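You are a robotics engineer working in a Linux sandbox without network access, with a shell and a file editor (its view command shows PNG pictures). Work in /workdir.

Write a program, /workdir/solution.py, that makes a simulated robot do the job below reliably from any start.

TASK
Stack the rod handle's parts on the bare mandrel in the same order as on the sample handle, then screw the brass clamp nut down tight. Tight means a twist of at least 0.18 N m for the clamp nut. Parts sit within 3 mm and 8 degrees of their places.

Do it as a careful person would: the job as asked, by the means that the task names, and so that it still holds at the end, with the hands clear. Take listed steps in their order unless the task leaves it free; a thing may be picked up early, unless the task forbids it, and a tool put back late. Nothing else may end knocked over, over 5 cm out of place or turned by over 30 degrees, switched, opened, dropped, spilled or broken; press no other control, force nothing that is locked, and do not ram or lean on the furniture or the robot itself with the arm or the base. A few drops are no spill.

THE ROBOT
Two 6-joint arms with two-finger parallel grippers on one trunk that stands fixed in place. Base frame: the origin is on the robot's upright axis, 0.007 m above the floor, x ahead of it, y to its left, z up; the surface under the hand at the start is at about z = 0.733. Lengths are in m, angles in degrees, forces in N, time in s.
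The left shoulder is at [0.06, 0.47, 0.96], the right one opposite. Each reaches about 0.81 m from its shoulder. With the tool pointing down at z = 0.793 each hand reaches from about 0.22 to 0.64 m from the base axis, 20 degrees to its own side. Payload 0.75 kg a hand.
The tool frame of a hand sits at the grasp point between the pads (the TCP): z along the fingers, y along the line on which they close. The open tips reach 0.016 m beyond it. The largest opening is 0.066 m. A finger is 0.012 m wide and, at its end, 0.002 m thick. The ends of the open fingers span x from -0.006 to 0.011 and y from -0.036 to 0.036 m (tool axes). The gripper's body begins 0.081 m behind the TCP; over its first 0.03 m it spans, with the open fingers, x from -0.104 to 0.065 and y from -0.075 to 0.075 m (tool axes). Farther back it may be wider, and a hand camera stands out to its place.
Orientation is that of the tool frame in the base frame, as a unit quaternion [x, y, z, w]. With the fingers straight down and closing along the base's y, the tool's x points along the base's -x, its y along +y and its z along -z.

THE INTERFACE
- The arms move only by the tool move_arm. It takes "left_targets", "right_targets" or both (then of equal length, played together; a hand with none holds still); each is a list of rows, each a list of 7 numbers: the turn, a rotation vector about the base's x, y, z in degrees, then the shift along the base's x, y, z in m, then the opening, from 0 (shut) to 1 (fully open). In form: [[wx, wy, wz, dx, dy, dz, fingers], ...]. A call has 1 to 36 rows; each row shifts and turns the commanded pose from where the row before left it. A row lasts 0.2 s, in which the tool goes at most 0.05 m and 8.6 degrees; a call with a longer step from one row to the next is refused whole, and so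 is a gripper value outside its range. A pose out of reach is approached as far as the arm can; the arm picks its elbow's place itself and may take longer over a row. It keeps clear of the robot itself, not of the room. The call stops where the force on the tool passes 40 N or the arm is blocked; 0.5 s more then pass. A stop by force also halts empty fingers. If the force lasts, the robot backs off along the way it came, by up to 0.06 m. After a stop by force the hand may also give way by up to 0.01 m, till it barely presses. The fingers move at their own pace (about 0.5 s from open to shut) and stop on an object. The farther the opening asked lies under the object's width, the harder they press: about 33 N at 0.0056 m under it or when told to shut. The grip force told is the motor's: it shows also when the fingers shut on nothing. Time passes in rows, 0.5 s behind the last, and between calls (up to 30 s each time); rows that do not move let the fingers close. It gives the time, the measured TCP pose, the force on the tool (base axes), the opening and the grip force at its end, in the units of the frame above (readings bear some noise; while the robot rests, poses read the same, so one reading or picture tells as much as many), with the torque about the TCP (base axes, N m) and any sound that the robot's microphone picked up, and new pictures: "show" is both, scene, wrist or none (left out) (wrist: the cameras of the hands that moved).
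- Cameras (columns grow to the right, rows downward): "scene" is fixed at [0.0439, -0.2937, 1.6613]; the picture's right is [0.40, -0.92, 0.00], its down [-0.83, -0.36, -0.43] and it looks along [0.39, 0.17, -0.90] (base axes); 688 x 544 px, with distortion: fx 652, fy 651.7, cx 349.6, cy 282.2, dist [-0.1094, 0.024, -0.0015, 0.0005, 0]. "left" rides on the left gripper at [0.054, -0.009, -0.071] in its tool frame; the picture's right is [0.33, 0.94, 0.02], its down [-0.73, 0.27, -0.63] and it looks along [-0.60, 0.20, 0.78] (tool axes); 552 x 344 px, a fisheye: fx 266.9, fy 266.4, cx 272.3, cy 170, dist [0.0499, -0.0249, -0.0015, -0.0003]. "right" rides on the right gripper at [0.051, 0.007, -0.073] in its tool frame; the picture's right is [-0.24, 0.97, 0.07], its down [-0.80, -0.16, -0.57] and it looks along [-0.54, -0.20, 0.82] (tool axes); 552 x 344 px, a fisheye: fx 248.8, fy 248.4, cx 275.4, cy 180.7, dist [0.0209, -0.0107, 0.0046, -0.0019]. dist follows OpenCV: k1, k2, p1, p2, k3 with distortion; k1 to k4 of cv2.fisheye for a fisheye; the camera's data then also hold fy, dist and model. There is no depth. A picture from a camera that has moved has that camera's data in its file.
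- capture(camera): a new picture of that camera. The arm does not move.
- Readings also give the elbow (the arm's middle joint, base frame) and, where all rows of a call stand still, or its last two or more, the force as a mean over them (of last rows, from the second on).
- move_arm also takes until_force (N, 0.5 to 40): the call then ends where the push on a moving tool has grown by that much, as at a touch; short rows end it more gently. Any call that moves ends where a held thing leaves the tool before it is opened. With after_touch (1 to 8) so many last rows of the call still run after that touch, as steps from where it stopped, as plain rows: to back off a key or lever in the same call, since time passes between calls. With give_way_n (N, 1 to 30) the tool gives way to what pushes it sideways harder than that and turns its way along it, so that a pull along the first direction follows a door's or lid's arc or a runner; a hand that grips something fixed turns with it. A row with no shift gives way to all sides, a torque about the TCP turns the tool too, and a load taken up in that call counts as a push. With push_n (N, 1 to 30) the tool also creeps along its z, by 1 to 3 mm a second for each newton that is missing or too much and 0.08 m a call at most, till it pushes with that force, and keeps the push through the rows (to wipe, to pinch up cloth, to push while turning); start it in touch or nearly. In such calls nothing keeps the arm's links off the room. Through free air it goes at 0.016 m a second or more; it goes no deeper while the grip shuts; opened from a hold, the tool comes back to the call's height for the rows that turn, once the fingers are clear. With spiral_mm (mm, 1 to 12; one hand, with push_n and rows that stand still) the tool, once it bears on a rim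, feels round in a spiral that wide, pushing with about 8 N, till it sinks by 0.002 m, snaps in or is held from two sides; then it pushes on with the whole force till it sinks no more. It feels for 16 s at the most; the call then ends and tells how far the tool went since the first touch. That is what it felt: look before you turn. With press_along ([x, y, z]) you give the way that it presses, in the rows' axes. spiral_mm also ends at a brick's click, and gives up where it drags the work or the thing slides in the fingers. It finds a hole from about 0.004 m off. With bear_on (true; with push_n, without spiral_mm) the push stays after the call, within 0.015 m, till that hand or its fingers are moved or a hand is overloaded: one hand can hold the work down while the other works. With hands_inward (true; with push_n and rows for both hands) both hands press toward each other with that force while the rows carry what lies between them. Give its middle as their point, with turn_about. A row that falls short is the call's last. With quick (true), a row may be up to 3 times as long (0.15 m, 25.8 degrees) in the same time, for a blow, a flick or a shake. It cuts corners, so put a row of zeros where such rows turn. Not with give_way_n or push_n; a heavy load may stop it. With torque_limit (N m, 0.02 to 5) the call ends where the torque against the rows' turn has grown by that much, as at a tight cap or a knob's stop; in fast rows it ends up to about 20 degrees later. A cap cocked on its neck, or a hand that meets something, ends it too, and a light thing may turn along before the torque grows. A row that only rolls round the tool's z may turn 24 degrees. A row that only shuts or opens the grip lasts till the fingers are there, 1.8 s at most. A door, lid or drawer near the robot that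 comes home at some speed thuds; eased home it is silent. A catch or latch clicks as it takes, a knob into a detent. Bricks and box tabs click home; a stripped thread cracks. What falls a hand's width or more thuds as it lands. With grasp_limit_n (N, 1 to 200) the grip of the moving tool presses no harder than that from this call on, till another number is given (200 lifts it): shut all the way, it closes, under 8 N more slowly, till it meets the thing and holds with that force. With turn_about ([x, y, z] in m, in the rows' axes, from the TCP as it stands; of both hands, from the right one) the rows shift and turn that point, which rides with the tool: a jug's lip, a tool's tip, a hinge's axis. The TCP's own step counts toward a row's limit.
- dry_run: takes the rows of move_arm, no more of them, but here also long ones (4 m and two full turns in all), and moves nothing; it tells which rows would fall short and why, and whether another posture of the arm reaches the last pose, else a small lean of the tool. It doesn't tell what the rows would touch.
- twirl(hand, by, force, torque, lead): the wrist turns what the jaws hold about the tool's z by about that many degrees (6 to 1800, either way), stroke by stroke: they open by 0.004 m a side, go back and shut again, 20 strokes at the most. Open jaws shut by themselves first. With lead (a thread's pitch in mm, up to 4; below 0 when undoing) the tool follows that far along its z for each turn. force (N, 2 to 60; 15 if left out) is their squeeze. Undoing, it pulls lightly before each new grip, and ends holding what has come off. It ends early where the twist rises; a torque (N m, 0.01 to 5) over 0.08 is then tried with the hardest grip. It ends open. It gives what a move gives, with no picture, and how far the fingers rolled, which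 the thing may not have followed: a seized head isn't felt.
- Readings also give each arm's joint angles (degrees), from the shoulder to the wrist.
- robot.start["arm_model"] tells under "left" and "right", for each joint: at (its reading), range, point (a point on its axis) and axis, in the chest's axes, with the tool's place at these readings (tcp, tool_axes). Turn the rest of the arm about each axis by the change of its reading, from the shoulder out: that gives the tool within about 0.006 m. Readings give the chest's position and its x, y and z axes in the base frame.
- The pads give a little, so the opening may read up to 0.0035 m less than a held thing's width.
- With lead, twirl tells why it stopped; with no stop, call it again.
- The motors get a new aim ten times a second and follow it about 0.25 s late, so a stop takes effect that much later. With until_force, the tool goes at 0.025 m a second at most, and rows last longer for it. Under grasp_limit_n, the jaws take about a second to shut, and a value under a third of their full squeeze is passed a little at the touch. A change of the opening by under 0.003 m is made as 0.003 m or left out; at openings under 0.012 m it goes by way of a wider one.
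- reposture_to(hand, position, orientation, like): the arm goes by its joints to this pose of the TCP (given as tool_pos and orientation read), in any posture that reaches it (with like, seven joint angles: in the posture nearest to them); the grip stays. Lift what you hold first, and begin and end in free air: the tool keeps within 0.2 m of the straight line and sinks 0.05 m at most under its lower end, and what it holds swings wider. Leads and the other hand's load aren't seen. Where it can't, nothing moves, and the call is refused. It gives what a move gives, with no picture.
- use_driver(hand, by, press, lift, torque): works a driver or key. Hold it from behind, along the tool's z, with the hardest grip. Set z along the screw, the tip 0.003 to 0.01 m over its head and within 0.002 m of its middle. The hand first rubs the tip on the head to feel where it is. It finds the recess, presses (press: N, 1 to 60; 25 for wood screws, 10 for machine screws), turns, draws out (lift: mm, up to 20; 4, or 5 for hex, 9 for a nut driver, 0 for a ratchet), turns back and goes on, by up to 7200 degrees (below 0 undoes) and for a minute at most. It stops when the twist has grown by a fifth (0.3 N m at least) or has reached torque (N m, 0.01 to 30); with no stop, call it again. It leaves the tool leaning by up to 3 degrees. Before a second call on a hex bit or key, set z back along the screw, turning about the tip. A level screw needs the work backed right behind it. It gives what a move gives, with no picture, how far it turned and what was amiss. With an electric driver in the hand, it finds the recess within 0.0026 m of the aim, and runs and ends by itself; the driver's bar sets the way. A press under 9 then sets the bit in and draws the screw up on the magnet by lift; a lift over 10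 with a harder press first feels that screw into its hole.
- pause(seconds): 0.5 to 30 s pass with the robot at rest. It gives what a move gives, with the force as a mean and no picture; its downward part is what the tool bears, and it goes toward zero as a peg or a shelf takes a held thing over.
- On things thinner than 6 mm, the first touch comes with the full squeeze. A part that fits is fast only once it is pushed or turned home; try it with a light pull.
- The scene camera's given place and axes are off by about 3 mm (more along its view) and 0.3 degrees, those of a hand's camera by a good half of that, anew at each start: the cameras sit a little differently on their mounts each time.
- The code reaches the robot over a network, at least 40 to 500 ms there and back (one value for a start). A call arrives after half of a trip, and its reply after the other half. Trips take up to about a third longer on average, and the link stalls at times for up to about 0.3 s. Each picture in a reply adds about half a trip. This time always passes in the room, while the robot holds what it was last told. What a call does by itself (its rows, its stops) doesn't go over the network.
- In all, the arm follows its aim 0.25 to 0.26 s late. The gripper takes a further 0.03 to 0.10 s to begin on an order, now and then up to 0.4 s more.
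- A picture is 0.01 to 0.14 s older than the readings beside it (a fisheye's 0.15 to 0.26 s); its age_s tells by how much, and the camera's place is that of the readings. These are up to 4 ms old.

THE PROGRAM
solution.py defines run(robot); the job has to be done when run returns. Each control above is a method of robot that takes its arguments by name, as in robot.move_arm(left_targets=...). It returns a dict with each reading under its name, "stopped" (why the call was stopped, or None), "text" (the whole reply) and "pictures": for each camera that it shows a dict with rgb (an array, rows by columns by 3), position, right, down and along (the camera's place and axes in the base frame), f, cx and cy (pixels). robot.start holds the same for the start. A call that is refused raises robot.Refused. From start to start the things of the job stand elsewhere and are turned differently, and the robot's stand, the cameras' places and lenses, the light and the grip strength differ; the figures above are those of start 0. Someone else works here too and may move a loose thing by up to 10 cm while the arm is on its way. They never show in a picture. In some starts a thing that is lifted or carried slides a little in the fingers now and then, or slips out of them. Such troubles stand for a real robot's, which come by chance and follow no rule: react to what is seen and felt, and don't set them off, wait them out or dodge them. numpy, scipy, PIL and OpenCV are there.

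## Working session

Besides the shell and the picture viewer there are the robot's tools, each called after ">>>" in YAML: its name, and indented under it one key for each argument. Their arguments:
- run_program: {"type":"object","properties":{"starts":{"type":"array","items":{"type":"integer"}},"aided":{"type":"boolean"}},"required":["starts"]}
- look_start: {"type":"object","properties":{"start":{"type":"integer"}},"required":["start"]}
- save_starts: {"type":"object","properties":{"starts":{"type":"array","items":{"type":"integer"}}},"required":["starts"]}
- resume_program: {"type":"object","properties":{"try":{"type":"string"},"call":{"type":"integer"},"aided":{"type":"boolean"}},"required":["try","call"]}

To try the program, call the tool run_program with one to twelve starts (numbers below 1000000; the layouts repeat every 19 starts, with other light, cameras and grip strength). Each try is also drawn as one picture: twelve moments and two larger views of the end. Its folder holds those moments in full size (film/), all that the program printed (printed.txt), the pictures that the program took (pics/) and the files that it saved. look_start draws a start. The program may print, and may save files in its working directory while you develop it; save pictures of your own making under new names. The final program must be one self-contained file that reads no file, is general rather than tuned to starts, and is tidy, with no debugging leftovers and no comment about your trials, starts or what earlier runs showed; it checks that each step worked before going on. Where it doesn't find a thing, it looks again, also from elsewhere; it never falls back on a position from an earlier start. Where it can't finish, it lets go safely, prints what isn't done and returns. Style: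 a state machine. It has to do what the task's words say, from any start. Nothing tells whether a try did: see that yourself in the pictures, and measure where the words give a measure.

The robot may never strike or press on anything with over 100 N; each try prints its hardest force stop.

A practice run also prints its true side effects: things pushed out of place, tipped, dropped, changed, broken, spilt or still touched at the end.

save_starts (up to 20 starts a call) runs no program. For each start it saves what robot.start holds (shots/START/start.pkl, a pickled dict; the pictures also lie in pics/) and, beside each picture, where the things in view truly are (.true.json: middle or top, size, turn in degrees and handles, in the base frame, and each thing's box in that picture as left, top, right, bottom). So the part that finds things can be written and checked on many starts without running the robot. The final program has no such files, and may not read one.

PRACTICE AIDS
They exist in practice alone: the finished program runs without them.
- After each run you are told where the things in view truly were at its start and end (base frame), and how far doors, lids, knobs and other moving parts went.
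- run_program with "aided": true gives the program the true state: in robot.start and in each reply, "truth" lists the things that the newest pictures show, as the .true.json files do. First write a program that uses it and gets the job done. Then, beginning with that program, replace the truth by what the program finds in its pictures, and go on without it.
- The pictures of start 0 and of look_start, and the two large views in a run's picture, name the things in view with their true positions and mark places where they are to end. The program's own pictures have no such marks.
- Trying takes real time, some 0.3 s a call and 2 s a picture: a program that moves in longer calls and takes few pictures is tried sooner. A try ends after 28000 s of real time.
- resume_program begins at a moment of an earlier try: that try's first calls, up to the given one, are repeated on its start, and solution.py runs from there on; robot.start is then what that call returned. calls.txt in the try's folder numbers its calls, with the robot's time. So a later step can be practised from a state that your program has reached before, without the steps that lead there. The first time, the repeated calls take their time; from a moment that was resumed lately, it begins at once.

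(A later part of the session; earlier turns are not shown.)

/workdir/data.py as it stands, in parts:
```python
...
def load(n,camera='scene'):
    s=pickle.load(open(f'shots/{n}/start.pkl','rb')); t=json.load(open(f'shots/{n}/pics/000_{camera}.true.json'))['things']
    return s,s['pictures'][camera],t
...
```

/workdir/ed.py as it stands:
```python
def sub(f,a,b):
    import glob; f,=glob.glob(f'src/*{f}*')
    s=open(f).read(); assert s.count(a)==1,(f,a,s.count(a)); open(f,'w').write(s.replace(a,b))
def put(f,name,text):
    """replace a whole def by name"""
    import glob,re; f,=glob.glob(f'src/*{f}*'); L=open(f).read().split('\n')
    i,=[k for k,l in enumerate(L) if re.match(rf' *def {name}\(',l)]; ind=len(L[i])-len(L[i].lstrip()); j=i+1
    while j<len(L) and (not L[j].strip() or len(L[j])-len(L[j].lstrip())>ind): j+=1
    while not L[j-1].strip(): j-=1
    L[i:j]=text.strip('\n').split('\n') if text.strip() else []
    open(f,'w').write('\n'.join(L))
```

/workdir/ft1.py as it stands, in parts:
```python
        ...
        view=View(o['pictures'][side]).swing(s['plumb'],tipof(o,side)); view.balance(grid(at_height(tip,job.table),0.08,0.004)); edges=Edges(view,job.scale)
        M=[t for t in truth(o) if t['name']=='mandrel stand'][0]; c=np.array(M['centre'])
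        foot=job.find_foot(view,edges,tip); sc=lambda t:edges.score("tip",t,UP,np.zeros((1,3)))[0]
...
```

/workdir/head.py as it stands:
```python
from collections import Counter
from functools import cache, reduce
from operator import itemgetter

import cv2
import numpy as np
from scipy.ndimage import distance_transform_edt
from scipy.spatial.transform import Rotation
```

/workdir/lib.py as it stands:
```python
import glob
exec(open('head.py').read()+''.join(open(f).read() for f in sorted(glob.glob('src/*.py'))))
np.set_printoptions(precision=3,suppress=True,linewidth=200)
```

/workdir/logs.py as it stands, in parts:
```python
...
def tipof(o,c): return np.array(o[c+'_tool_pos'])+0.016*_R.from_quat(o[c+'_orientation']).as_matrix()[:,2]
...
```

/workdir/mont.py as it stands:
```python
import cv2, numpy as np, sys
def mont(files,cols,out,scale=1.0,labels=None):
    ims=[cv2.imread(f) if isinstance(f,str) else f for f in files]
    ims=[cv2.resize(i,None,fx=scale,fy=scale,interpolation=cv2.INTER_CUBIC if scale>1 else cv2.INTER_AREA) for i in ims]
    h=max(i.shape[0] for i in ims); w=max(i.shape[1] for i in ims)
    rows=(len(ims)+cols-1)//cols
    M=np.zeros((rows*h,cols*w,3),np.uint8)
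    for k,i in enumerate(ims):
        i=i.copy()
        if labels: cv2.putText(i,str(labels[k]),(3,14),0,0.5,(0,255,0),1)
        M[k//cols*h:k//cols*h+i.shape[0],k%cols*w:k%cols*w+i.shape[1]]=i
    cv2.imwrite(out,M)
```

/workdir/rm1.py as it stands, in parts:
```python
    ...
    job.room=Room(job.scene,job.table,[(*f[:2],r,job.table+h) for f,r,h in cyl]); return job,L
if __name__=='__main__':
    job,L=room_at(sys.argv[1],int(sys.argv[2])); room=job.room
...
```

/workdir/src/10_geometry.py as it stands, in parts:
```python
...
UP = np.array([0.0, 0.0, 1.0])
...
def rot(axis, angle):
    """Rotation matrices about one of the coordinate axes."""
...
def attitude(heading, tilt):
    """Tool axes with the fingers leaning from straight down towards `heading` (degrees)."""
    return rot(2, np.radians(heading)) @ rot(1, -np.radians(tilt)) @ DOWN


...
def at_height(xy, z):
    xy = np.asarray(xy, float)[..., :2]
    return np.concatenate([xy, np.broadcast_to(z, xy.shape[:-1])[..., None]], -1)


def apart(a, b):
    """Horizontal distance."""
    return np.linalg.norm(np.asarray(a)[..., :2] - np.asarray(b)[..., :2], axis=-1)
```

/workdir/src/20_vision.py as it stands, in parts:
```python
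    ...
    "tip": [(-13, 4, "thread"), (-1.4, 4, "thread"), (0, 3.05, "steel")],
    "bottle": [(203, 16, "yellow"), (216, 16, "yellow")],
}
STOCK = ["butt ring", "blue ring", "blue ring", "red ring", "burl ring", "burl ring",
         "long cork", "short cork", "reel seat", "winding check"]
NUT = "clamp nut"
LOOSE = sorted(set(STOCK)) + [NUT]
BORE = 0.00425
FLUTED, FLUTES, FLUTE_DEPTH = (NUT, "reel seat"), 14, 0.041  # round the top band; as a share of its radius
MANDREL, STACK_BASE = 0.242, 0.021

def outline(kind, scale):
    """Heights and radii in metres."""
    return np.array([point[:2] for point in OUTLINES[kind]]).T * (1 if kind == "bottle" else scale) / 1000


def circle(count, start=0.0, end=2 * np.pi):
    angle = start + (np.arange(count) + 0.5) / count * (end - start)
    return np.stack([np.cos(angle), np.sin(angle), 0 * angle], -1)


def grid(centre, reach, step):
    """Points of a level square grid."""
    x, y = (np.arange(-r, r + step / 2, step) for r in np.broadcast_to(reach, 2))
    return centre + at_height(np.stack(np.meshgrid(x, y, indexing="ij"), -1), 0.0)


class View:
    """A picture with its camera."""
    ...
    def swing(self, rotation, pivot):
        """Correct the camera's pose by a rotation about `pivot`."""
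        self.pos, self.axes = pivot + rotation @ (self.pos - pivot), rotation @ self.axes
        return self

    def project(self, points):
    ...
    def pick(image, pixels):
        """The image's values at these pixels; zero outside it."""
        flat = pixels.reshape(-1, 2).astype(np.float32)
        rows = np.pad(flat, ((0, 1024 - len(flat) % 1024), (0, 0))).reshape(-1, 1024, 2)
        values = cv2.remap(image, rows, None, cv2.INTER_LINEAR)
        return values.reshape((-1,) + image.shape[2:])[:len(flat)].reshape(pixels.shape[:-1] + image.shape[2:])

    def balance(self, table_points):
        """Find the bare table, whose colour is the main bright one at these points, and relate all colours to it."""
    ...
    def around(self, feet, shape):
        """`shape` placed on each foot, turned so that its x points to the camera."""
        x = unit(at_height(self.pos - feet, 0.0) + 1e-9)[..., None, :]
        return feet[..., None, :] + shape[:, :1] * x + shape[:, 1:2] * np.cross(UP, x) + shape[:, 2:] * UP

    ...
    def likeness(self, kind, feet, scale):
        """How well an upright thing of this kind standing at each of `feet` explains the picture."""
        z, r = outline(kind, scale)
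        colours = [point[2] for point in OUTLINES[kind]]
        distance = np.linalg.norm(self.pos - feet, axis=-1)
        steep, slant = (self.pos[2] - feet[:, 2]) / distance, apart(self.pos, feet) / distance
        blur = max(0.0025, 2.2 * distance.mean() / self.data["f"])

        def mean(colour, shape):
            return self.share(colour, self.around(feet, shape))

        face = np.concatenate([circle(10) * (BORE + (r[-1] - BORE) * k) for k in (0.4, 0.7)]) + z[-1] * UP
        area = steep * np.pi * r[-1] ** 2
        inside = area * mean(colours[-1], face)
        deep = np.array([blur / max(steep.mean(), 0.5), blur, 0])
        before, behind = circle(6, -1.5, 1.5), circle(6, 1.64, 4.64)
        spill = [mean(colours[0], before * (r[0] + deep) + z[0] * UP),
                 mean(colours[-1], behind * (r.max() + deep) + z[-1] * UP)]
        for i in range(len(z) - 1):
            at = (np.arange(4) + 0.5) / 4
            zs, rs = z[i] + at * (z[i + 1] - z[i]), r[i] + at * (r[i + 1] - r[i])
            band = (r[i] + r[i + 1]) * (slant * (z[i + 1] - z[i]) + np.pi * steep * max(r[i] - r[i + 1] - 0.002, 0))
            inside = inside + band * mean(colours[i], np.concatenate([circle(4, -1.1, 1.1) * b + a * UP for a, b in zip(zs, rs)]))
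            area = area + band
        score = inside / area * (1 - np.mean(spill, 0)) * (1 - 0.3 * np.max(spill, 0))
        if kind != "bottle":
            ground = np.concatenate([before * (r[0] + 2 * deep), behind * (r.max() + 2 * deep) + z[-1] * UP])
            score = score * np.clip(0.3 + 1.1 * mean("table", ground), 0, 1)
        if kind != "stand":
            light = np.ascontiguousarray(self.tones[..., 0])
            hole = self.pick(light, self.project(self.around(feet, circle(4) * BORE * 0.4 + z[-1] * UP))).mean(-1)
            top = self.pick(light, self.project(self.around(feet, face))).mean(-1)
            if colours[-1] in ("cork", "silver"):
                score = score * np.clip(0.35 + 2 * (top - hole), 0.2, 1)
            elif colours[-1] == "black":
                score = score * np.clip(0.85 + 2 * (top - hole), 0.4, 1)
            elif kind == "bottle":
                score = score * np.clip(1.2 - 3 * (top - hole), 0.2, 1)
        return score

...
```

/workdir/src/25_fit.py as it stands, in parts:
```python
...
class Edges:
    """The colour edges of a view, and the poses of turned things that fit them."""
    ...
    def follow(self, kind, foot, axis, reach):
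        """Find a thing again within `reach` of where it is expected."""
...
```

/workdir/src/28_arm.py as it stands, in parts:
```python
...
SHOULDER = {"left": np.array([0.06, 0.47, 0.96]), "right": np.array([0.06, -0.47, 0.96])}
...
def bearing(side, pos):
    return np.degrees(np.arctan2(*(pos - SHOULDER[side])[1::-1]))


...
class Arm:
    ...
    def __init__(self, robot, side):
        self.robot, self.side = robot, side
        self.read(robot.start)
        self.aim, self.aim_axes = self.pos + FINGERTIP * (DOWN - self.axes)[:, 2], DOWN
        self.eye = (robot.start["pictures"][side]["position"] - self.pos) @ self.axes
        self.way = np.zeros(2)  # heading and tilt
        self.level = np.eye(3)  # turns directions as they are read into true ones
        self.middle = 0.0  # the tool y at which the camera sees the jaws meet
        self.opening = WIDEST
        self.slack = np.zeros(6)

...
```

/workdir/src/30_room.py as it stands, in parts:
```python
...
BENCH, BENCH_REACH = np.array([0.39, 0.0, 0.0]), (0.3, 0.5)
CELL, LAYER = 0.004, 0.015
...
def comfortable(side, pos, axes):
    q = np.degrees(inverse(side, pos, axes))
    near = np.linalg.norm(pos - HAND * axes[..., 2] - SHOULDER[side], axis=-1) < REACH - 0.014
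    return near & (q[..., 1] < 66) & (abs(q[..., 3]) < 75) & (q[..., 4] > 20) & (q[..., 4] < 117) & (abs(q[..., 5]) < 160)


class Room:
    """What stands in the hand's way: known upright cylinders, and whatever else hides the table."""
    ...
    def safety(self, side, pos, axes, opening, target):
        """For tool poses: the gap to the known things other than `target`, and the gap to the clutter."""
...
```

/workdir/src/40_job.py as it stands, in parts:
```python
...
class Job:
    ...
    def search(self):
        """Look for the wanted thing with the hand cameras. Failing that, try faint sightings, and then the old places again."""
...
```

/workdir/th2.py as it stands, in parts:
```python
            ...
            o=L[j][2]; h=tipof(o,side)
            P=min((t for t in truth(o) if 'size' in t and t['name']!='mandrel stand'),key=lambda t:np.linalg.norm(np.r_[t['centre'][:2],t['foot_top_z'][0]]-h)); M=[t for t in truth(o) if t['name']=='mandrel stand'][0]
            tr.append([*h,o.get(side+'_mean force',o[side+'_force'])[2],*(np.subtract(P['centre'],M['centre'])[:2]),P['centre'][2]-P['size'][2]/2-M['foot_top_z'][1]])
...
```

View /workdir/v/b.png

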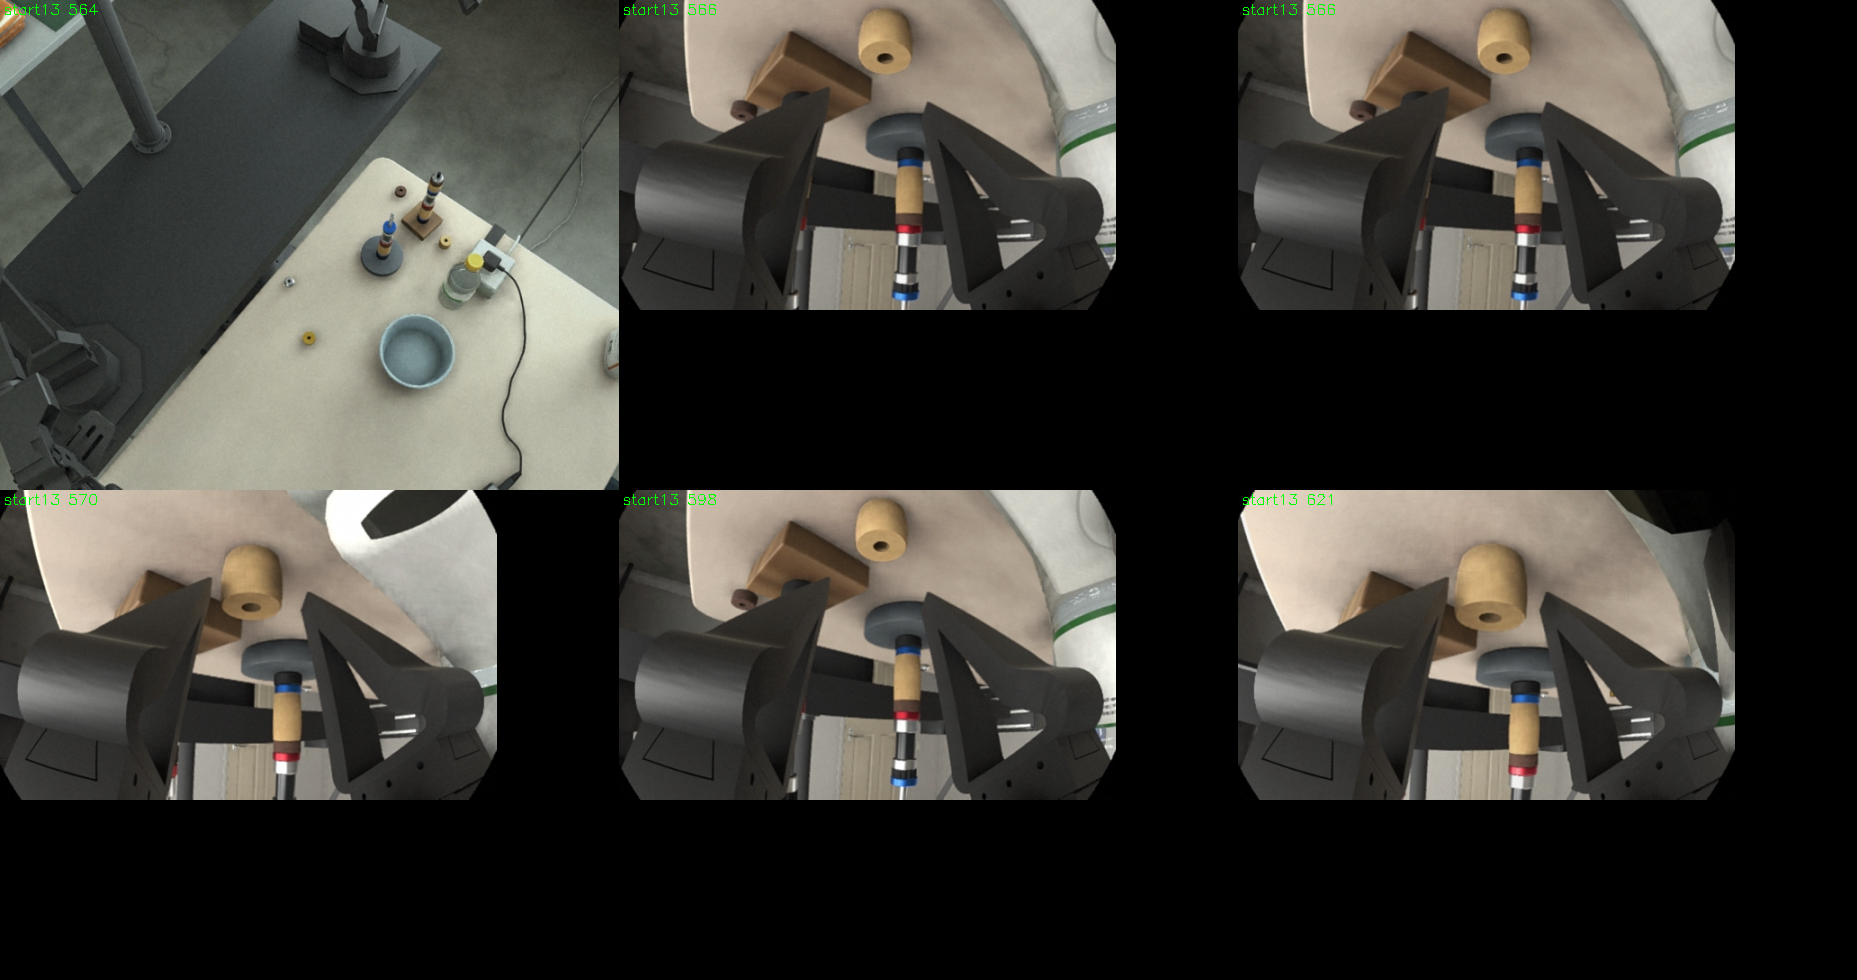

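```bash
cd /workdir && cat > bx.py <<'E'
import json,glob,pickle
from lib import *
from mont import mont
def T(s):
    out={}
    for f in glob.glob(f'shots/{s}/pics/*.true.json'):
        t=json.load(open(f)); t=t['things'] if isinstance(t,dict) else t
        for x in t:
            if 'centre' in x: out[x['name'],tuple(x['centre'])]=x
    return list(out.values())
if __name__=='__main__':
  ims=[];lab=[]
  for s in range(38):
    t=T(s); p=[x for x in t if x['name']=='spooler plug']; m=[x for x in t if x['name']=='mandrel stand'][0]
    if not p: continue
    p=p[0]; tb=m['foot_top_z'][0]
    if len(ims)<8 and s in (33,13,0,1,2,3,4,5,6,7,8):
        print(s,p['centre'],p['yaw'],np.subtract(p['foot_top_z'],tb),p['size'])
        v=View(pickle.load(open(f'shots/{s}/start.pkl','rb'))['pictures']['scene']); c=v.project(np.array(p['centre'])).astype(int)
        im=cv2.resize(np.pad(v.rgb.astype(np.uint8),((60,60),(60,60),(0,0)))[c[1]:c[1]+120,c[0]:c[0]+120,::-1],None,fx=3,fy=3,interpolation=cv2.INTER_CUBIC)
        for z in (0,0.052):
            q=at_height(np.array(p['centre'])+np.array([[1,1,0],[1,-1,0],[-1,-1,0],[-1,1,0]])*0.044@rot(2,np.radians(p['yaw'])).T,tb+z)
            cv2.polylines(im,[((v.project(q)-c+60.5)*3).astype(np.int32)],True,(0,0,255),1)
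        ims.append(im);lab.append(s)
  mont(ims,4,'v/a.png',1,lab)
E
python bx.py
```

```text
0 [0.579, 0.016, 0.795] -96.0 [0.039 0.084] [0.034, 0.036, 0.045]
2 [0.534, 0.163, 0.792] -88.0 [0.04  0.085] [0.034, 0.036, 0.045]
3 [0.526, 0.206, 0.811] -91.0 [0.04  0.085] [0.034, 0.036, 0.045]
4 [0.559, 0.256, 0.798] -85.0 [0.04  0.085] [0.034, 0.036, 0.045]
6 [0.653, 0.27, 0.803] -84.0 [0.039 0.084] [0.034, 0.036, 0.045]
8 [0.582, 0.156, 0.8] -89.0 [0.039 0.084] [0.034, 0.036, 0.045]
13 [0.548, 0.208, 0.793] -91.0 [0.039 0.084] [0.034, 0.036, 0.045]
33 [0.552, 0.157, 0.803] -88.0 [0.04  0.085] [0.034, 0.036, 0.045]
```

View /workdir/v/a.png

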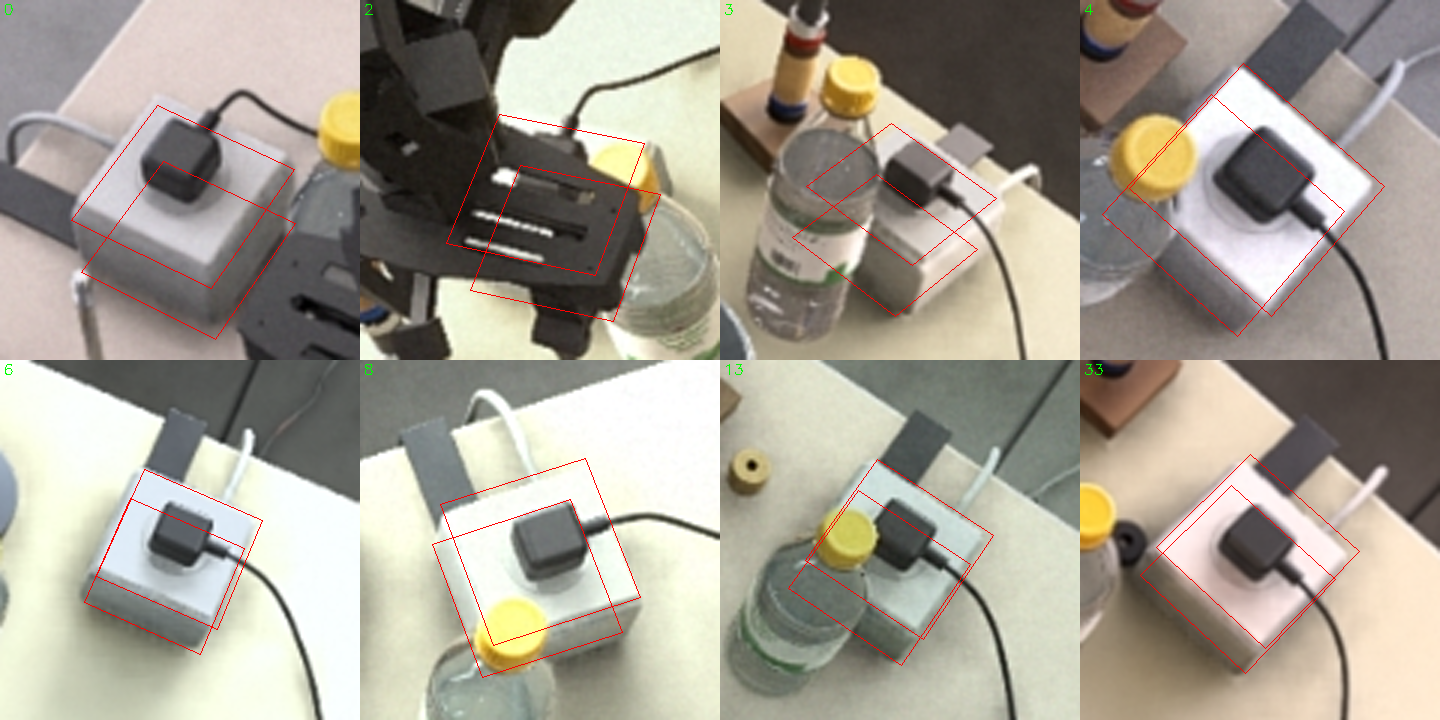

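```bash
cd /workdir && cat > gs.py <<'E'
from bx import *
def true_room(s):
    t=T(s)+T(s+19); m=[x for x in T(s) if x['name']=='mandrel stand'] or [x for x in t if x['name']=='mandrel stand']; tb=m[0]['foot_top_z'][0]; P=[]; parts=[]
    for x in t:
        c=np.array(x['centre'][:2]); n=x['name']
        if n=='mandrel stand': P+=[(*c,0.048,0.02),(*c,0.014,0.24)]
        elif n=='sample rod handle': P+=[(*c,0.043,0.02),(*c,0.014,0.24)]
        elif n=='water bottle': P+=[(*c,0.032,0.16),(*c,0.025,0.185),(*c,0.016,0.215)]
        elif n=='soaking tub': P+=[(*c,0.07,0.076)]
        elif n=='spooler plug': P+=[(*c,0.022,0.085)]+[(*(c+d[:2]*0.036),0.022,0.055) for d in circle(4)]+[(*c,0.043,0.055)]
        elif n!='lid' and all(apart(c,p[1])>0.01 for p in parts): parts.append((n,c,x['size'])); P+=[(*c,x['size'][0]/2,x['size'][2])]
    r=Room.__new__(Room); r.table=tb; r.posts=np.array(P)+[0,0,0,tb]; r.cells=grid(BENCH+tb*UP,BENCH_REACH,CELL); r.clutter=np.ones((2,2,2)); return r,parts
if __name__=='__main__':
  for s in range(19):
    r,parts=true_room(s)
    for n,c,size in parts:
        foot=at_height(c,r.table); res=[]
        for tilts,rolls in (([0,10,20,30],[0]),([-10,-20,-30],[0]),([40,-40],[0]),([-30,-20,-10,0,10,20,30],[-10,10])):
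            best=(-1,)
            for side in SHOULDER:
                W=[(bearing(side,foot)+sw,t,ro) for sw in range(-150,151,5) for t in tilts for ro in rolls]
                ax=np.array([attitude(h,t)@rot(0,np.radians(ro)) for h,t,ro in W]); pos=foot+0*ax[:,0]
                g=r.safety(side,pos,ax,size[0]+0.016,foot)[0]; g[~comfortable(side,pos,ax)]=-1; i=g.argmax(); best=max(best,(g[i],side[0],round(W[i][0]),*W[i][1:]))
            res.append((round(best[0]*1000),*best[1:]))
            if res[0][0]>=14: break
        if res[0][0]<14: print(s,n[:10],c,*res)
E
OMP_NUM_THREADS=1 python gs.py
```

```text
Traceback (most recent call last):
  File "/workdir/gs.py", line 15, in <module>
    r,parts=true_room(s)
            ~~~~~~~~~^^^
  File "/workdir/gs.py", line 11, in true_room
    elif n!='lid' and all(apart(c,p[1])>0.01 for p in parts): parts.append((n,c,x['size'])); P+=[(*c,x['size'][0]/2,x['size'][2])]
                                                                                ~^^^^^^^^
KeyError: 'size'
```

```bash
cd /workdir && sed -i "s/elif n!='lid' and all/elif n!='lid' and 'size' in x and all/" gs.py && OMP_NUM_THREADS=1 python gs.py
```

```text
2 trim ring [ 0.202 -0.009] (7, 'l', -183, 10, 0) (-6, 'r', -12, -20, 0) (2, 'r', 133, 40, 0) (7, 'r', 183, 10, 10)
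2 trim ring [0.396 0.006] (13, 'r', 100, 20, 0) (20, 'r', -95, -20, 0) (18, 'r', 130, 40, 0) (25, 'r', 200, -10, 10)
4 burl ring [0.454 0.146] (1, 'l', 86, 20, 0) (4, 'l', -99, -20, 0) (-25, 'l', -139, -40, 0) (13, 'l', -44, 20, -10)
8 rod reel s [0.455 0.022] (-2, 'r', 106, 30, 0) (10, 'r', -89, -20, 0) (2, 'r', 71, 40, 0) (16, 'r', -89, -20, -10)
9 butt ring [0.494 0.084] (11, 'l', -52, 20, 0) (-7, 'l', 108, -30, 0) (1, 'l', -67, 40, 0) (8, 'l', -137, 0, -10)
9 short cork [0.519 0.159] (7, 'l', 21, 20, 0) (8, 'l', -159, -20, 0) (-10, 'l', -124, 40, 0) (5, 'l', -144, -20, -10)
13 short cork [0.444 0.216] (7, 'l', -143, 10, 0) (10, 'l', 27, -10, 0) (-8, 'l', 82, -40, 0) (10, 'l', 17, -20, 10)
13 winding ch [ 0.222 -0.061] (10, 'r', 193, 10, 0) (10, 'l', 27, -20, 0) (1, 'l', 27, -40, 0) (10, 'l', -168, 20, -10)
14 butt ring [0.49  0.124] (-3, 'l', -14, 30, 0) (-9, 'l', -184, -20, 0) (-17, 'l', -4, 40, 0) (-2, 'l', 16, -10, 10)
14 clamp nut [ 0.423 -0.01 ] (11, 'r', -28, 20, 0) (22, 'l', -173, -20, 0) (11, 'r', -3, 40, 0) (24, 'r', 182, -10, 10)
15 trim ring [0.217 0.001] (2, 'r', 177, 0, 0) (-5, 'l', 24, -10, 0) (-6, 'l', 64, -40, 0) (12, 'r', 182, 10, -10)
15 long cork  [ 0.223 -0.086] (11, 'r', 187, 10, 0) (8, 'r', -38, -30, 0) (2, 'r', -43, -40, 0) (14, 'r', 187, 10, 10)
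15 winding ch [0.438 0.048] (9, 'l', -138, 30, 0) (10, 'l', 42, -30, 0) (1, 'l', 52, -40, 0) (13, 'l', 12, -20, 10)
16 long cork  [ 0.389 -0.055] (11, 'r', -33, 30, 0) (31, 'r', 177, -30, 0) (26, 'r', -3, 40, 0) (37, 'r', 157, -20, 10)
```

```bash
cd /workdir && grep -h "  touch" runs/034_*/notes.txt | awk '{print $NF}' | sort -n | awk '{a[NR]=$1} END{print NR; for(i=1;i<=14;i++) printf "%s ",a[i]; print a[int(NR/2)]}'; grep "  touch" runs/034_*/notes.txt | awk '$NF<0.56 || $3=="False"' | cut -c10-100; python - <<'E'
import pickle
from lib import *; from logs import *
L=pickle.load(open('runs/034_start13/log.pkl','rb')); S=pickle.load(open('runs/034_start13/snaps.pkl','rb'))
for i in (570,601,621):
    s=S[max(k for k in S if k[0]<i)]; o=L[i][2]; p=o['pictures']['left']; p['rgb']=cv2.imdecode(p['rgb'],1); h=tipof(o,'left')
    v=View(p).swing(s['arms']['left']['level'],h); near=s['target']; v.balance(grid(near,0.08,0.004)); e=Edges(v,s['scale'])
    for sc,f in v.search('short cork',grid(near,0.02,0.002),s['scale'],0.1)[:1]:
        g,a,ag=e.follow('short cork',f,UP,0.008); print(i,round(sc,2),(f-h)*1000,(g-h)*1000,np.degrees(a[:2]),ag)
E
```

```text
223
0.33 0.35 0.36 0.37 0.4 0.42 0.57 0.61 0.61 0.62 0.63 0.63 0.63 0.63 0.89
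start13/notes.txt:507    touch True 15.0 [ -5.1 -12.6  12.4] 0.4
start13/notes.txt:538    touch True 15.9 [ 5.  -7.4 17.1] 0.36
start13/notes.txt:570    touch True 14.7 [ 1.  -8.8 14.7] 0.35
start13/notes.txt:601    touch True 14.9 [ -1.8 -11.3  14.8] 0.42
start13/notes.txt:621    touch True -10.2 [-1.8  0.  -6.9] 0.33
start17/notes.txt:20    touch True 16.5 [ 1.6  1.2 11.1] 0.37
570 0.85 [  3.142   4.835 -17.696] [  2.629   4.712 -18.722] [-0.025 -0.105] 0.9675675675675676
601 0.86 [  3.612   3.611 -17.914] [  3.499   3.796 -18.583] [-0.033 -0.077] 0.968421052631579
621 0.83 [12.803 11.656 -7.717] [12.076 10.874 -8.828] [ 0.053 -0.016] 0.9317073170731708
```

```bash
cd /workdir && python - <<'E'
from ed import *
sub('vision','''    "bottle": [(203, 16, "yellow"), (216, 16, "yellow")],
}
''','''    "bottle": [(203, 16, "yellow"), (216, 16, "yellow")],
    "socket": [(57, 17, "black"), (85, 17, "black")],
}
# Bystanders, known by their tops, as upright cylinders: (x, y, radius, height) in mm.
BYSTANDERS = {
    "bottle": [(0, 0, 35, 160), (0, 0, 28, 185), (0, 0, 20, 216)],
    "socket": [(0, 0, 22, 85), (0, 0, 43, 55)] + [(x, y, 22, 55) for x in (-25, 25) for y in (-25, 25)],
}
''')
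sub('vision','(1 if kind == "bottle" else scale)','(1 if kind in BYSTANDERS else scale)')
sub('vision','''        if kind != "bottle":
            ground''','''        if kind == "socket":
            return np.sqrt(score * mean("silver", circle(16) * 0.034 + z[0] * UP)) * (1 - mean("table", circle(16) * 0.034 + z[0] * UP))
        if kind != "bottle":
            ground''')
E
cat > t30.py <<'E'
from bx import *; from logs import *
import os
def scenes():
    for s in range(39): yield str(s),s,pickle.load(open(f'shots/{s}/start.pkl','rb'))['pictures']['scene']
    for r in sorted(glob.glob('runs/034*')+glob.glob('runs/028*')):
        L=pickle.load(open(r+'/log.pkl','rb')); p=[o for n,k,o in L if n=='capture'][0]['pictures']['scene']; p['rgb']=cv2.imdecode(p['rgb'],1); yield r[5:],int(r.split('start')[1]),p
if not os.path.exists('v/scenes.pkl'): pickle.dump(list(scenes()),open('v/scenes.pkl','wb'))
out=[]
for name,s,p in pickle.load(open('v/scenes.pkl','rb')):
    t=T(s)+T((s+19)%38); m=[x for x in t if x['name']=='mandrel stand'][0]; pl=[x for x in t if x['name']=='spooler plug']
    v=View(p); v.balance(grid(BENCH+0.738*UP,(0.15,0.25),0.01)); F=v.search('socket',grid(BENCH+m['foot_top_z'][0]*UP,BENCH_REACH,0.002),1,0.15)
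    out.append(name.replace('_start','_')+':'+' '.join(f"{sc:.2f}"+(f"/{apart(f,pl[0]['centre'])*1000:.0f}" if pl else f"@{f[0]:.2f},{f[1]:.2f}") for sc,f in F[:2]))
print(' | '.join(out))
E
OMP_NUM_THREADS=1 python t30.py
```

```text
0:0.44/446 0.43/324 | 1:0.43/207 0.43/234 | 2:0.53/444 0.52/418 | 3:0.66/8 0.50/39 | 4:0.74/4 0.55/783 | 5:0.70@0.61,0.20 0.63@0.32,0.34 | 6:0.82/5 0.37/30 | 7:0.43@0.57,0.05 0.40@0.15,0.50 | 8:0.51/744 0.47/202 | 9:0.73/5 0.41/317 | 10:0.86@0.54,0.17 0.49@0.59,0.29 | 11:0.86/3 0.49/30 | 12:0.76@0.62,0.12 0.56@0.35,0.30 | 13:0.56/4 0.38/67 | 14:0.88/6 0.47/30 | 15:0.55@0.58,0.26 0.52@0.09,-0.33 | 16:0.87/5 0.55/167 | 17:0.73/3 0.56/405 | 18:0.68/11 0.50/467 | 19:0.87/4 0.54/329 | 20:0.82/2 0.54/364 | 21:0.77/10 0.46/549 | 22:0.51/12 0.42/452 | 23:0.78/7 0.50/455 | 24:0.73@0.62,0.19 0.45@0.27,-0.49 | 25:0.88/6 0.38/811 | 26:0.84@0.57,0.05 0.59@0.10,0.48 | 27:0.60/10 0.55/145 | 28:0.83/2 0.45/245 | 29:0.68@0.55,0.17 0.44@0.26,0.38 | 30:0.92/3 0.52/546 | 31:0.78@0.63,0.12 0.54@0.64,0.07 | 32:0.74/7 0.50/140 | 33:0.87/9 0.33/230 | 34:0.80@0.52,0.06 0.44@0.26,0.22 | 35:0.50/14 0.37/167 | 36:0.76/7 0.50/187 | 37:0.84/6 0.48/21 | 38:0.77@0.58,0.01 0.53@0.59,0.33 | 028_1:0.44/208 0.44/234 | 028_10:0.87@0.54,0.17 0.49@0.59,0.29 | 028_2:0.53/447 0.52/420 | 028_3:0.66/8 0.52/39 | 028_5:0.71@0.61,0.20 0.58@0.17,0.26 | 028_7:0.45@0.57,0.06 0.42@0.43,-0.03 | 028_9:0.74/5 0.43/316 | 034_11:0.85/3 0.50/187 | 034_12:0.75@0.62,0.12 0.53@0.16,-0.26 | 034_13:0.57/3 0.39/66 | 034_14:0.86/5 0.48/187 | 034_15:0.55@0.49,-0.15 0.52@0.09,-0.33 | 034_16:0.87/5 0.55/167 | 034_17:0.74/3 0.57/443 | 034_3:0.66/8 0.52/39 | 034_4:0.73/4 0.56/783 | 034_6:0.81/5 0.37/30 | 034_8:0.51/744 0.46/768 | 034_9:0.74/5 0.43/316
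```

```bash
cd /workdir && cat > t31.py <<'E'
from bx import *
import os
TR={5:(.61,.20),7:(.57,.05),10:(.54,.17),12:(.62,.12),15:(.52,.06)}
if not os.path.exists('v/sv.pkl'):
    A=[]
    for name,s,p in pickle.load(open('v/scenes.pkl','rb')):
        if '_' in name and s not in (1,2,7,8,15): continue
        t=T(s)+T((s+19)%38); m=[x for x in t if x['name']=='mandrel stand'][0]; pl=[x['centre'] for x in t if x['name']=='spooler plug']
        v=View(p); v.balance(grid(BENCH+0.738*UP,(0.15,0.25),0.01)); A.append((name,p,v.tones.astype(np.float16),v.bare,v.grey,m['foot_top_z'][0],pl[0] if pl else TR[s%19] if s%19 in TR else (.579,.016)))
    pickle.dump(A,open('v/sv.pkl','wb'))
out=[];ims=[];lab=[]
for name,p,tones,bare,grey,tb,pl in pickle.load(open('v/sv.pkl','rb')):
    v=View(p); v.tones,v.bare,v.grey=tones.astype(np.float32),bare,grey
    F=v.search('socket',grid(BENCH+tb*UP,BENCH_REACH,0.004),1,0.1)
    g=max([sc for sc,f in F if apart(f,pl)<0.02],default=0); b=max([(sc,*f) for sc,f in F if apart(f,pl)>0.02],default=(0,))
    out.append(name.replace('_start','_')+f':{g:.2f}/{b[0]:.2f}')
    if g<b[0]+0.1 or g<0.3:
        for q in (pl,b[1:] or pl):
            c=v.project(at_height(q,tb+0.07)).astype(int); ims.append(np.pad(v.rgb.astype(np.uint8),((60,60),(60,60),(0,0)))[c[1]:c[1]+120,c[0]:c[0]+120,::-1]); lab.append(name)
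print(' '.join(out)); mont(ims[:24],8,'v/a.png',1.5,lab)
E
python - <<'E'
from ed import *
sub('vision','''        if kind == "socket":
            return np.sqrt(score * mean("silver", circle(16) * 0.034 + z[0] * UP)) * (1 - mean("table", circle(16) * 0.034 + z[0] * UP))
''','')
sub('vision','''        face = np.concatenate([circle(10)''','''        def light(shape):
            return self.pick(np.ascontiguousarray(self.tones[..., 0]), self.project(self.around(feet, shape)))

        if kind == "socket":  # a dark plug on a bright box
            plug, box = np.concatenate([circle(8) * 0.8 * r[0] + height * UP for height in z]), circle(16) * 0.036 + z[0] * UP
            contrast = np.percentile(light(box), 35, axis=-1) - np.percentile(light(plug), 85, axis=-1)
            return np.clip(1.3 * contrast, 0, 1) * np.sqrt(mean("black", plug)) * (1 - 0.85 * mean("table", box))
        face = np.concatenate([circle(10)''')
sub('vision','''            light = np.ascontiguousarray(self.tones[..., 0])
            hole = self.pick(light, self.project(self.around(feet, circle(4) * BORE * 0.4 + z[-1] * UP))).mean(-1)
            top = self.pick(light, self.project(self.around(feet, face))).mean(-1)
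''','''            hole, top = light(circle(4) * BORE * 0.4 + z[-1] * UP).mean(-1), light(face).mean(-1)
''')
E
OMP_NUM_THREADS=1 python t31.py
```

```text
0:0.38/0.60 1:0.34/0.56 2:0.00/0.48 3:0.14/0.29 4:0.88/0.46 5:0.71/0.47 6:0.93/0.22 7:0.48/0.45 8:0.25/0.44 9:0.86/0.25 10:0.96/0.29 11:0.95/0.54 12:0.71/0.59 13:0.60/0.36 14:0.94/0.63 15:0.45/0.66 16:0.92/0.32 17:0.85/0.42 18:0.80/0.38 19:0.90/0.66 20:0.85/0.63 21:0.83/0.66 22:0.38/0.39 23:0.89/0.50 24:0.86/0.32 25:0.92/0.26 26:0.94/0.64 27:0.72/0.54 28:0.91/0.42 29:0.83/0.40 30:0.97/0.60 31:0.97/0.59 32:0.82/0.41 33:0.95/0.31 34:0.88/0.00 35:0.57/0.33 36:0.81/0.52 37:0.91/0.42 38:0.90/0.63 028_1:0.35/0.33 028_2:0.45/0.15 028_7:0.47/0.44 034_15:0.49/0.46 034_8:0.25/0.21
```

View /workdir/v/a.png

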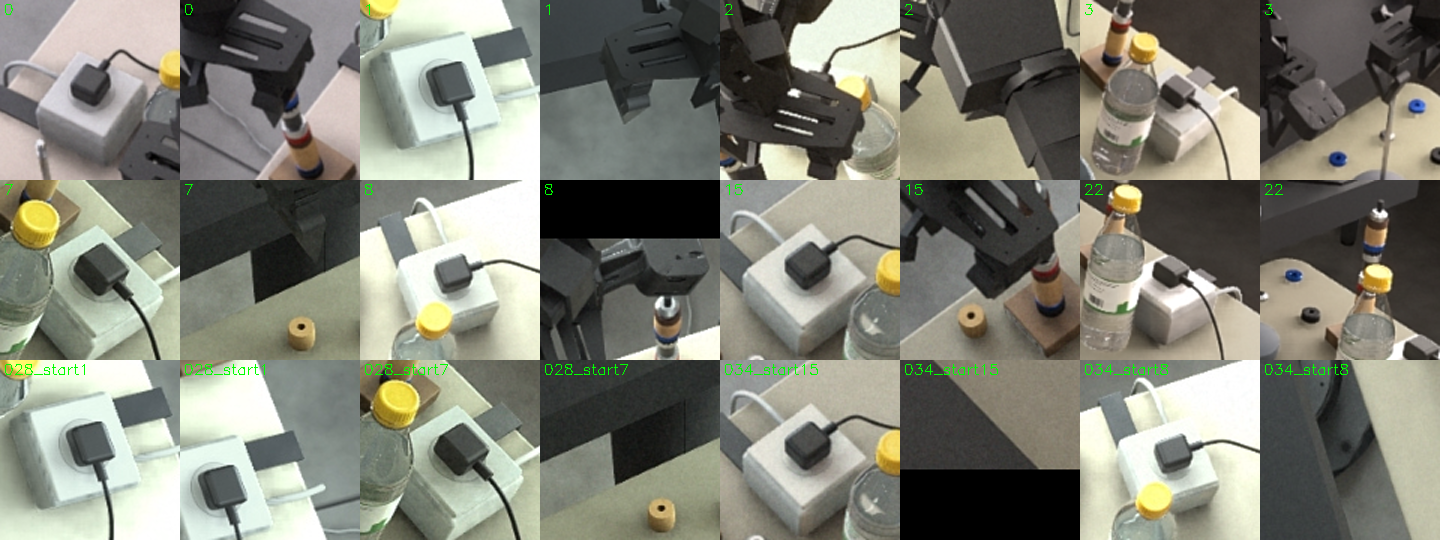

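```bash
cd /workdir && python - <<'E'
from ed import *
sub('vision','''            plug, box = np.concatenate([circle(8) * 0.8 * r[0] + height * UP for height in z]), circle(16) * 0.036 + z[0] * UP
            contrast = np.percentile(light(box), 35, axis=-1) - np.percentile(light(plug), 85, axis=-1)
            return np.clip(1.3 * contrast, 0, 1) * np.sqrt(mean("black", plug)) * (1 - 0.85 * mean("table", box))
''','''            plug, box = (np.concatenate([before * k + z[0] * UP, behind * k + z[-1] * UP]) for k in (0.75 * r[0], 1.7 * r[0]))
            contrast = np.percentile(light(box), 25, axis=-1) - np.percentile(light(plug), 85, axis=-1)
            return np.tanh(2 * contrast) * np.sqrt(mean("black", plug) * mean("silver", box)) * (1 - 0.3 * mean("table", box))
''')
sub('vision','''        before, behind = circle(6, -1.5, 1.5), circle(6, 1.64, 4.64)
''','')
sub('vision','''        blur = max(0.0025, 2.2 * distance.mean() / self.data["f"])
''','''        blur = max(0.0025, 2.2 * distance.mean() / self.data["f"])
        before, behind = circle(6, -1.5, 1.5), circle(6, 1.64, 4.64)
''')
E
sed -i "s/^mont.*//; s/; mont(ims.*/; ims and mont(ims[:24],8,'v\/a.png',1.5,lab)/" t31.py; OMP_NUM_THREADS=1 python t31.py; sed -i 's/np.sqrt(mean("black", plug) \* mean("silver", box)) \* (1 - 0.3 \* mean("table", box))/np.sqrt(mean("black", plug)) * (1 - 0.5 * mean("table", box))/' src/20_vision.py;  OMP_NUM_THREADS=1 python t31.py
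```

```text
0:0.48/0.54 1:0.56/0.30 2:0.00/0.44 3:0.40/0.20 4:0.72/0.35 5:0.61/0.23 6:0.81/0.10 7:0.57/0.41 8:0.23/0.20 9:0.57/0.19 10:0.88/0.23 11:0.65/0.20 12:0.59/0.44 13:0.51/0.27 14:0.72/0.20 15:0.49/0.53 16:0.55/0.00 17:0.53/0.37 18:0.49/0.21 19:0.76/0.49 20:0.79/0.31 21:0.43/0.23 22:0.00/0.19 23:0.67/0.28 24:0.21/0.15 25:0.76/0.00 26:0.78/0.33 27:0.57/0.17 28:0.75/0.33 29:0.61/0.30 30:0.86/0.30 31:0.78/0.45 32:0.62/0.30 33:0.83/0.11 34:0.75/0.12 35:0.60/0.16 36:0.41/0.16 37:0.48/0.00 38:0.82/0.38 028_1:0.56/0.30 028_2:0.44/0.00 028_7:0.56/0.29 034_15:0.40/0.23 034_8:0.21/0.18
0:0.50/0.64 1:0.53/0.33 2:0.00/0.56 3:0.40/0.22 4:0.82/0.40 5:0.69/0.36 6:0.81/0.17 7:0.58/0.58 8:0.44/0.39 9:0.61/0.29 10:0.93/0.31 11:0.72/0.40 12:0.63/0.53 13:0.56/0.29 14:0.76/0.33 15:0.52/0.62 16:0.59/0.16 17:0.62/0.44 18:0.59/0.33 19:0.78/0.57 20:0.81/0.35 21:0.45/0.29 22:0.00/0.26 23:0.70/0.31 24:0.26/0.24 25:0.78/0.20 26:0.85/0.48 27:0.70/0.29 28:0.79/0.45 29:0.69/0.36 30:0.88/0.36 31:0.89/0.49 32:0.70/0.34 33:0.85/0.21 34:0.76/0.15 35:0.60/0.34 36:0.47/0.29 37:0.54/0.11 38:0.82/0.41 028_1:0.53/0.32 028_2:0.52/0.12 028_7:0.57/0.48 034_15:0.49/0.26 034_8:0.44/0.23
```

```bash
cd /workdir && sed -i 's/np.percentile(light(box), 25, axis=-1)/np.mean(np.sort(light(box))[:, 2:6], -1)/' src/20_vision.py; sed -i "s/if '_' in name and.*/pass/; s/out.append(name.replace('_start','_')+f':{g:.2f}\/{b\[0\]:.2f}')/g<b[0]+0.2 and out.append(name.replace('_start','_')+f':{g:.2f}\/{np.round(b,2)}')/" t31.py; rm v/sv.pkl; OMP_NUM_THREADS=1 python t31.py
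```

```text
0:0.51/[0.67 0.46 0.48 0.73] 1:0.53/[0.44 0.66 0.12 0.74] 2:0.00/[0.57 0.45 0.36 0.73] 3:0.45/[0.32 0.2  0.17 0.75] 7:0.60/[ 0.58  0.23 -0.17  0.74] 8:0.45/[0.47 0.32 0.38 0.74] 12:0.67/[0.62 0.45 0.49 0.73] 14:0.76/[ 0.59  0.18 -0.45  0.74] 15:0.53/[0.63 0.57 0.26 0.74] 17:0.66/[0.46 0.37 0.16 0.74] 18:0.60/[0.46 0.33 0.21 0.73] 19:0.80/[0.6  0.1  0.48 0.73] 21:0.47/[ 0.32  0.22 -0.09  0.73] 22:0.31/[0.29 0.35 0.26 0.75] 24:0.29/[ 0.36  0.29 -0.14  0.73] 27:0.70/[ 0.53  0.16 -0.45  0.74] 36:0.52/[ 0.41  0.3  -0.1   0.74] 028_1:0.53/[0.44 0.66 0.12 0.74] 028_7:0.59/[ 0.55  0.24 -0.19  0.74] 034_14:0.75/[ 0.57  0.18 -0.45  0.74] 034_15:0.50/[ 0.39  0.16 -0.38  0.74] 034_8:0.44/[0.3  0.09 0.46 0.74]
```

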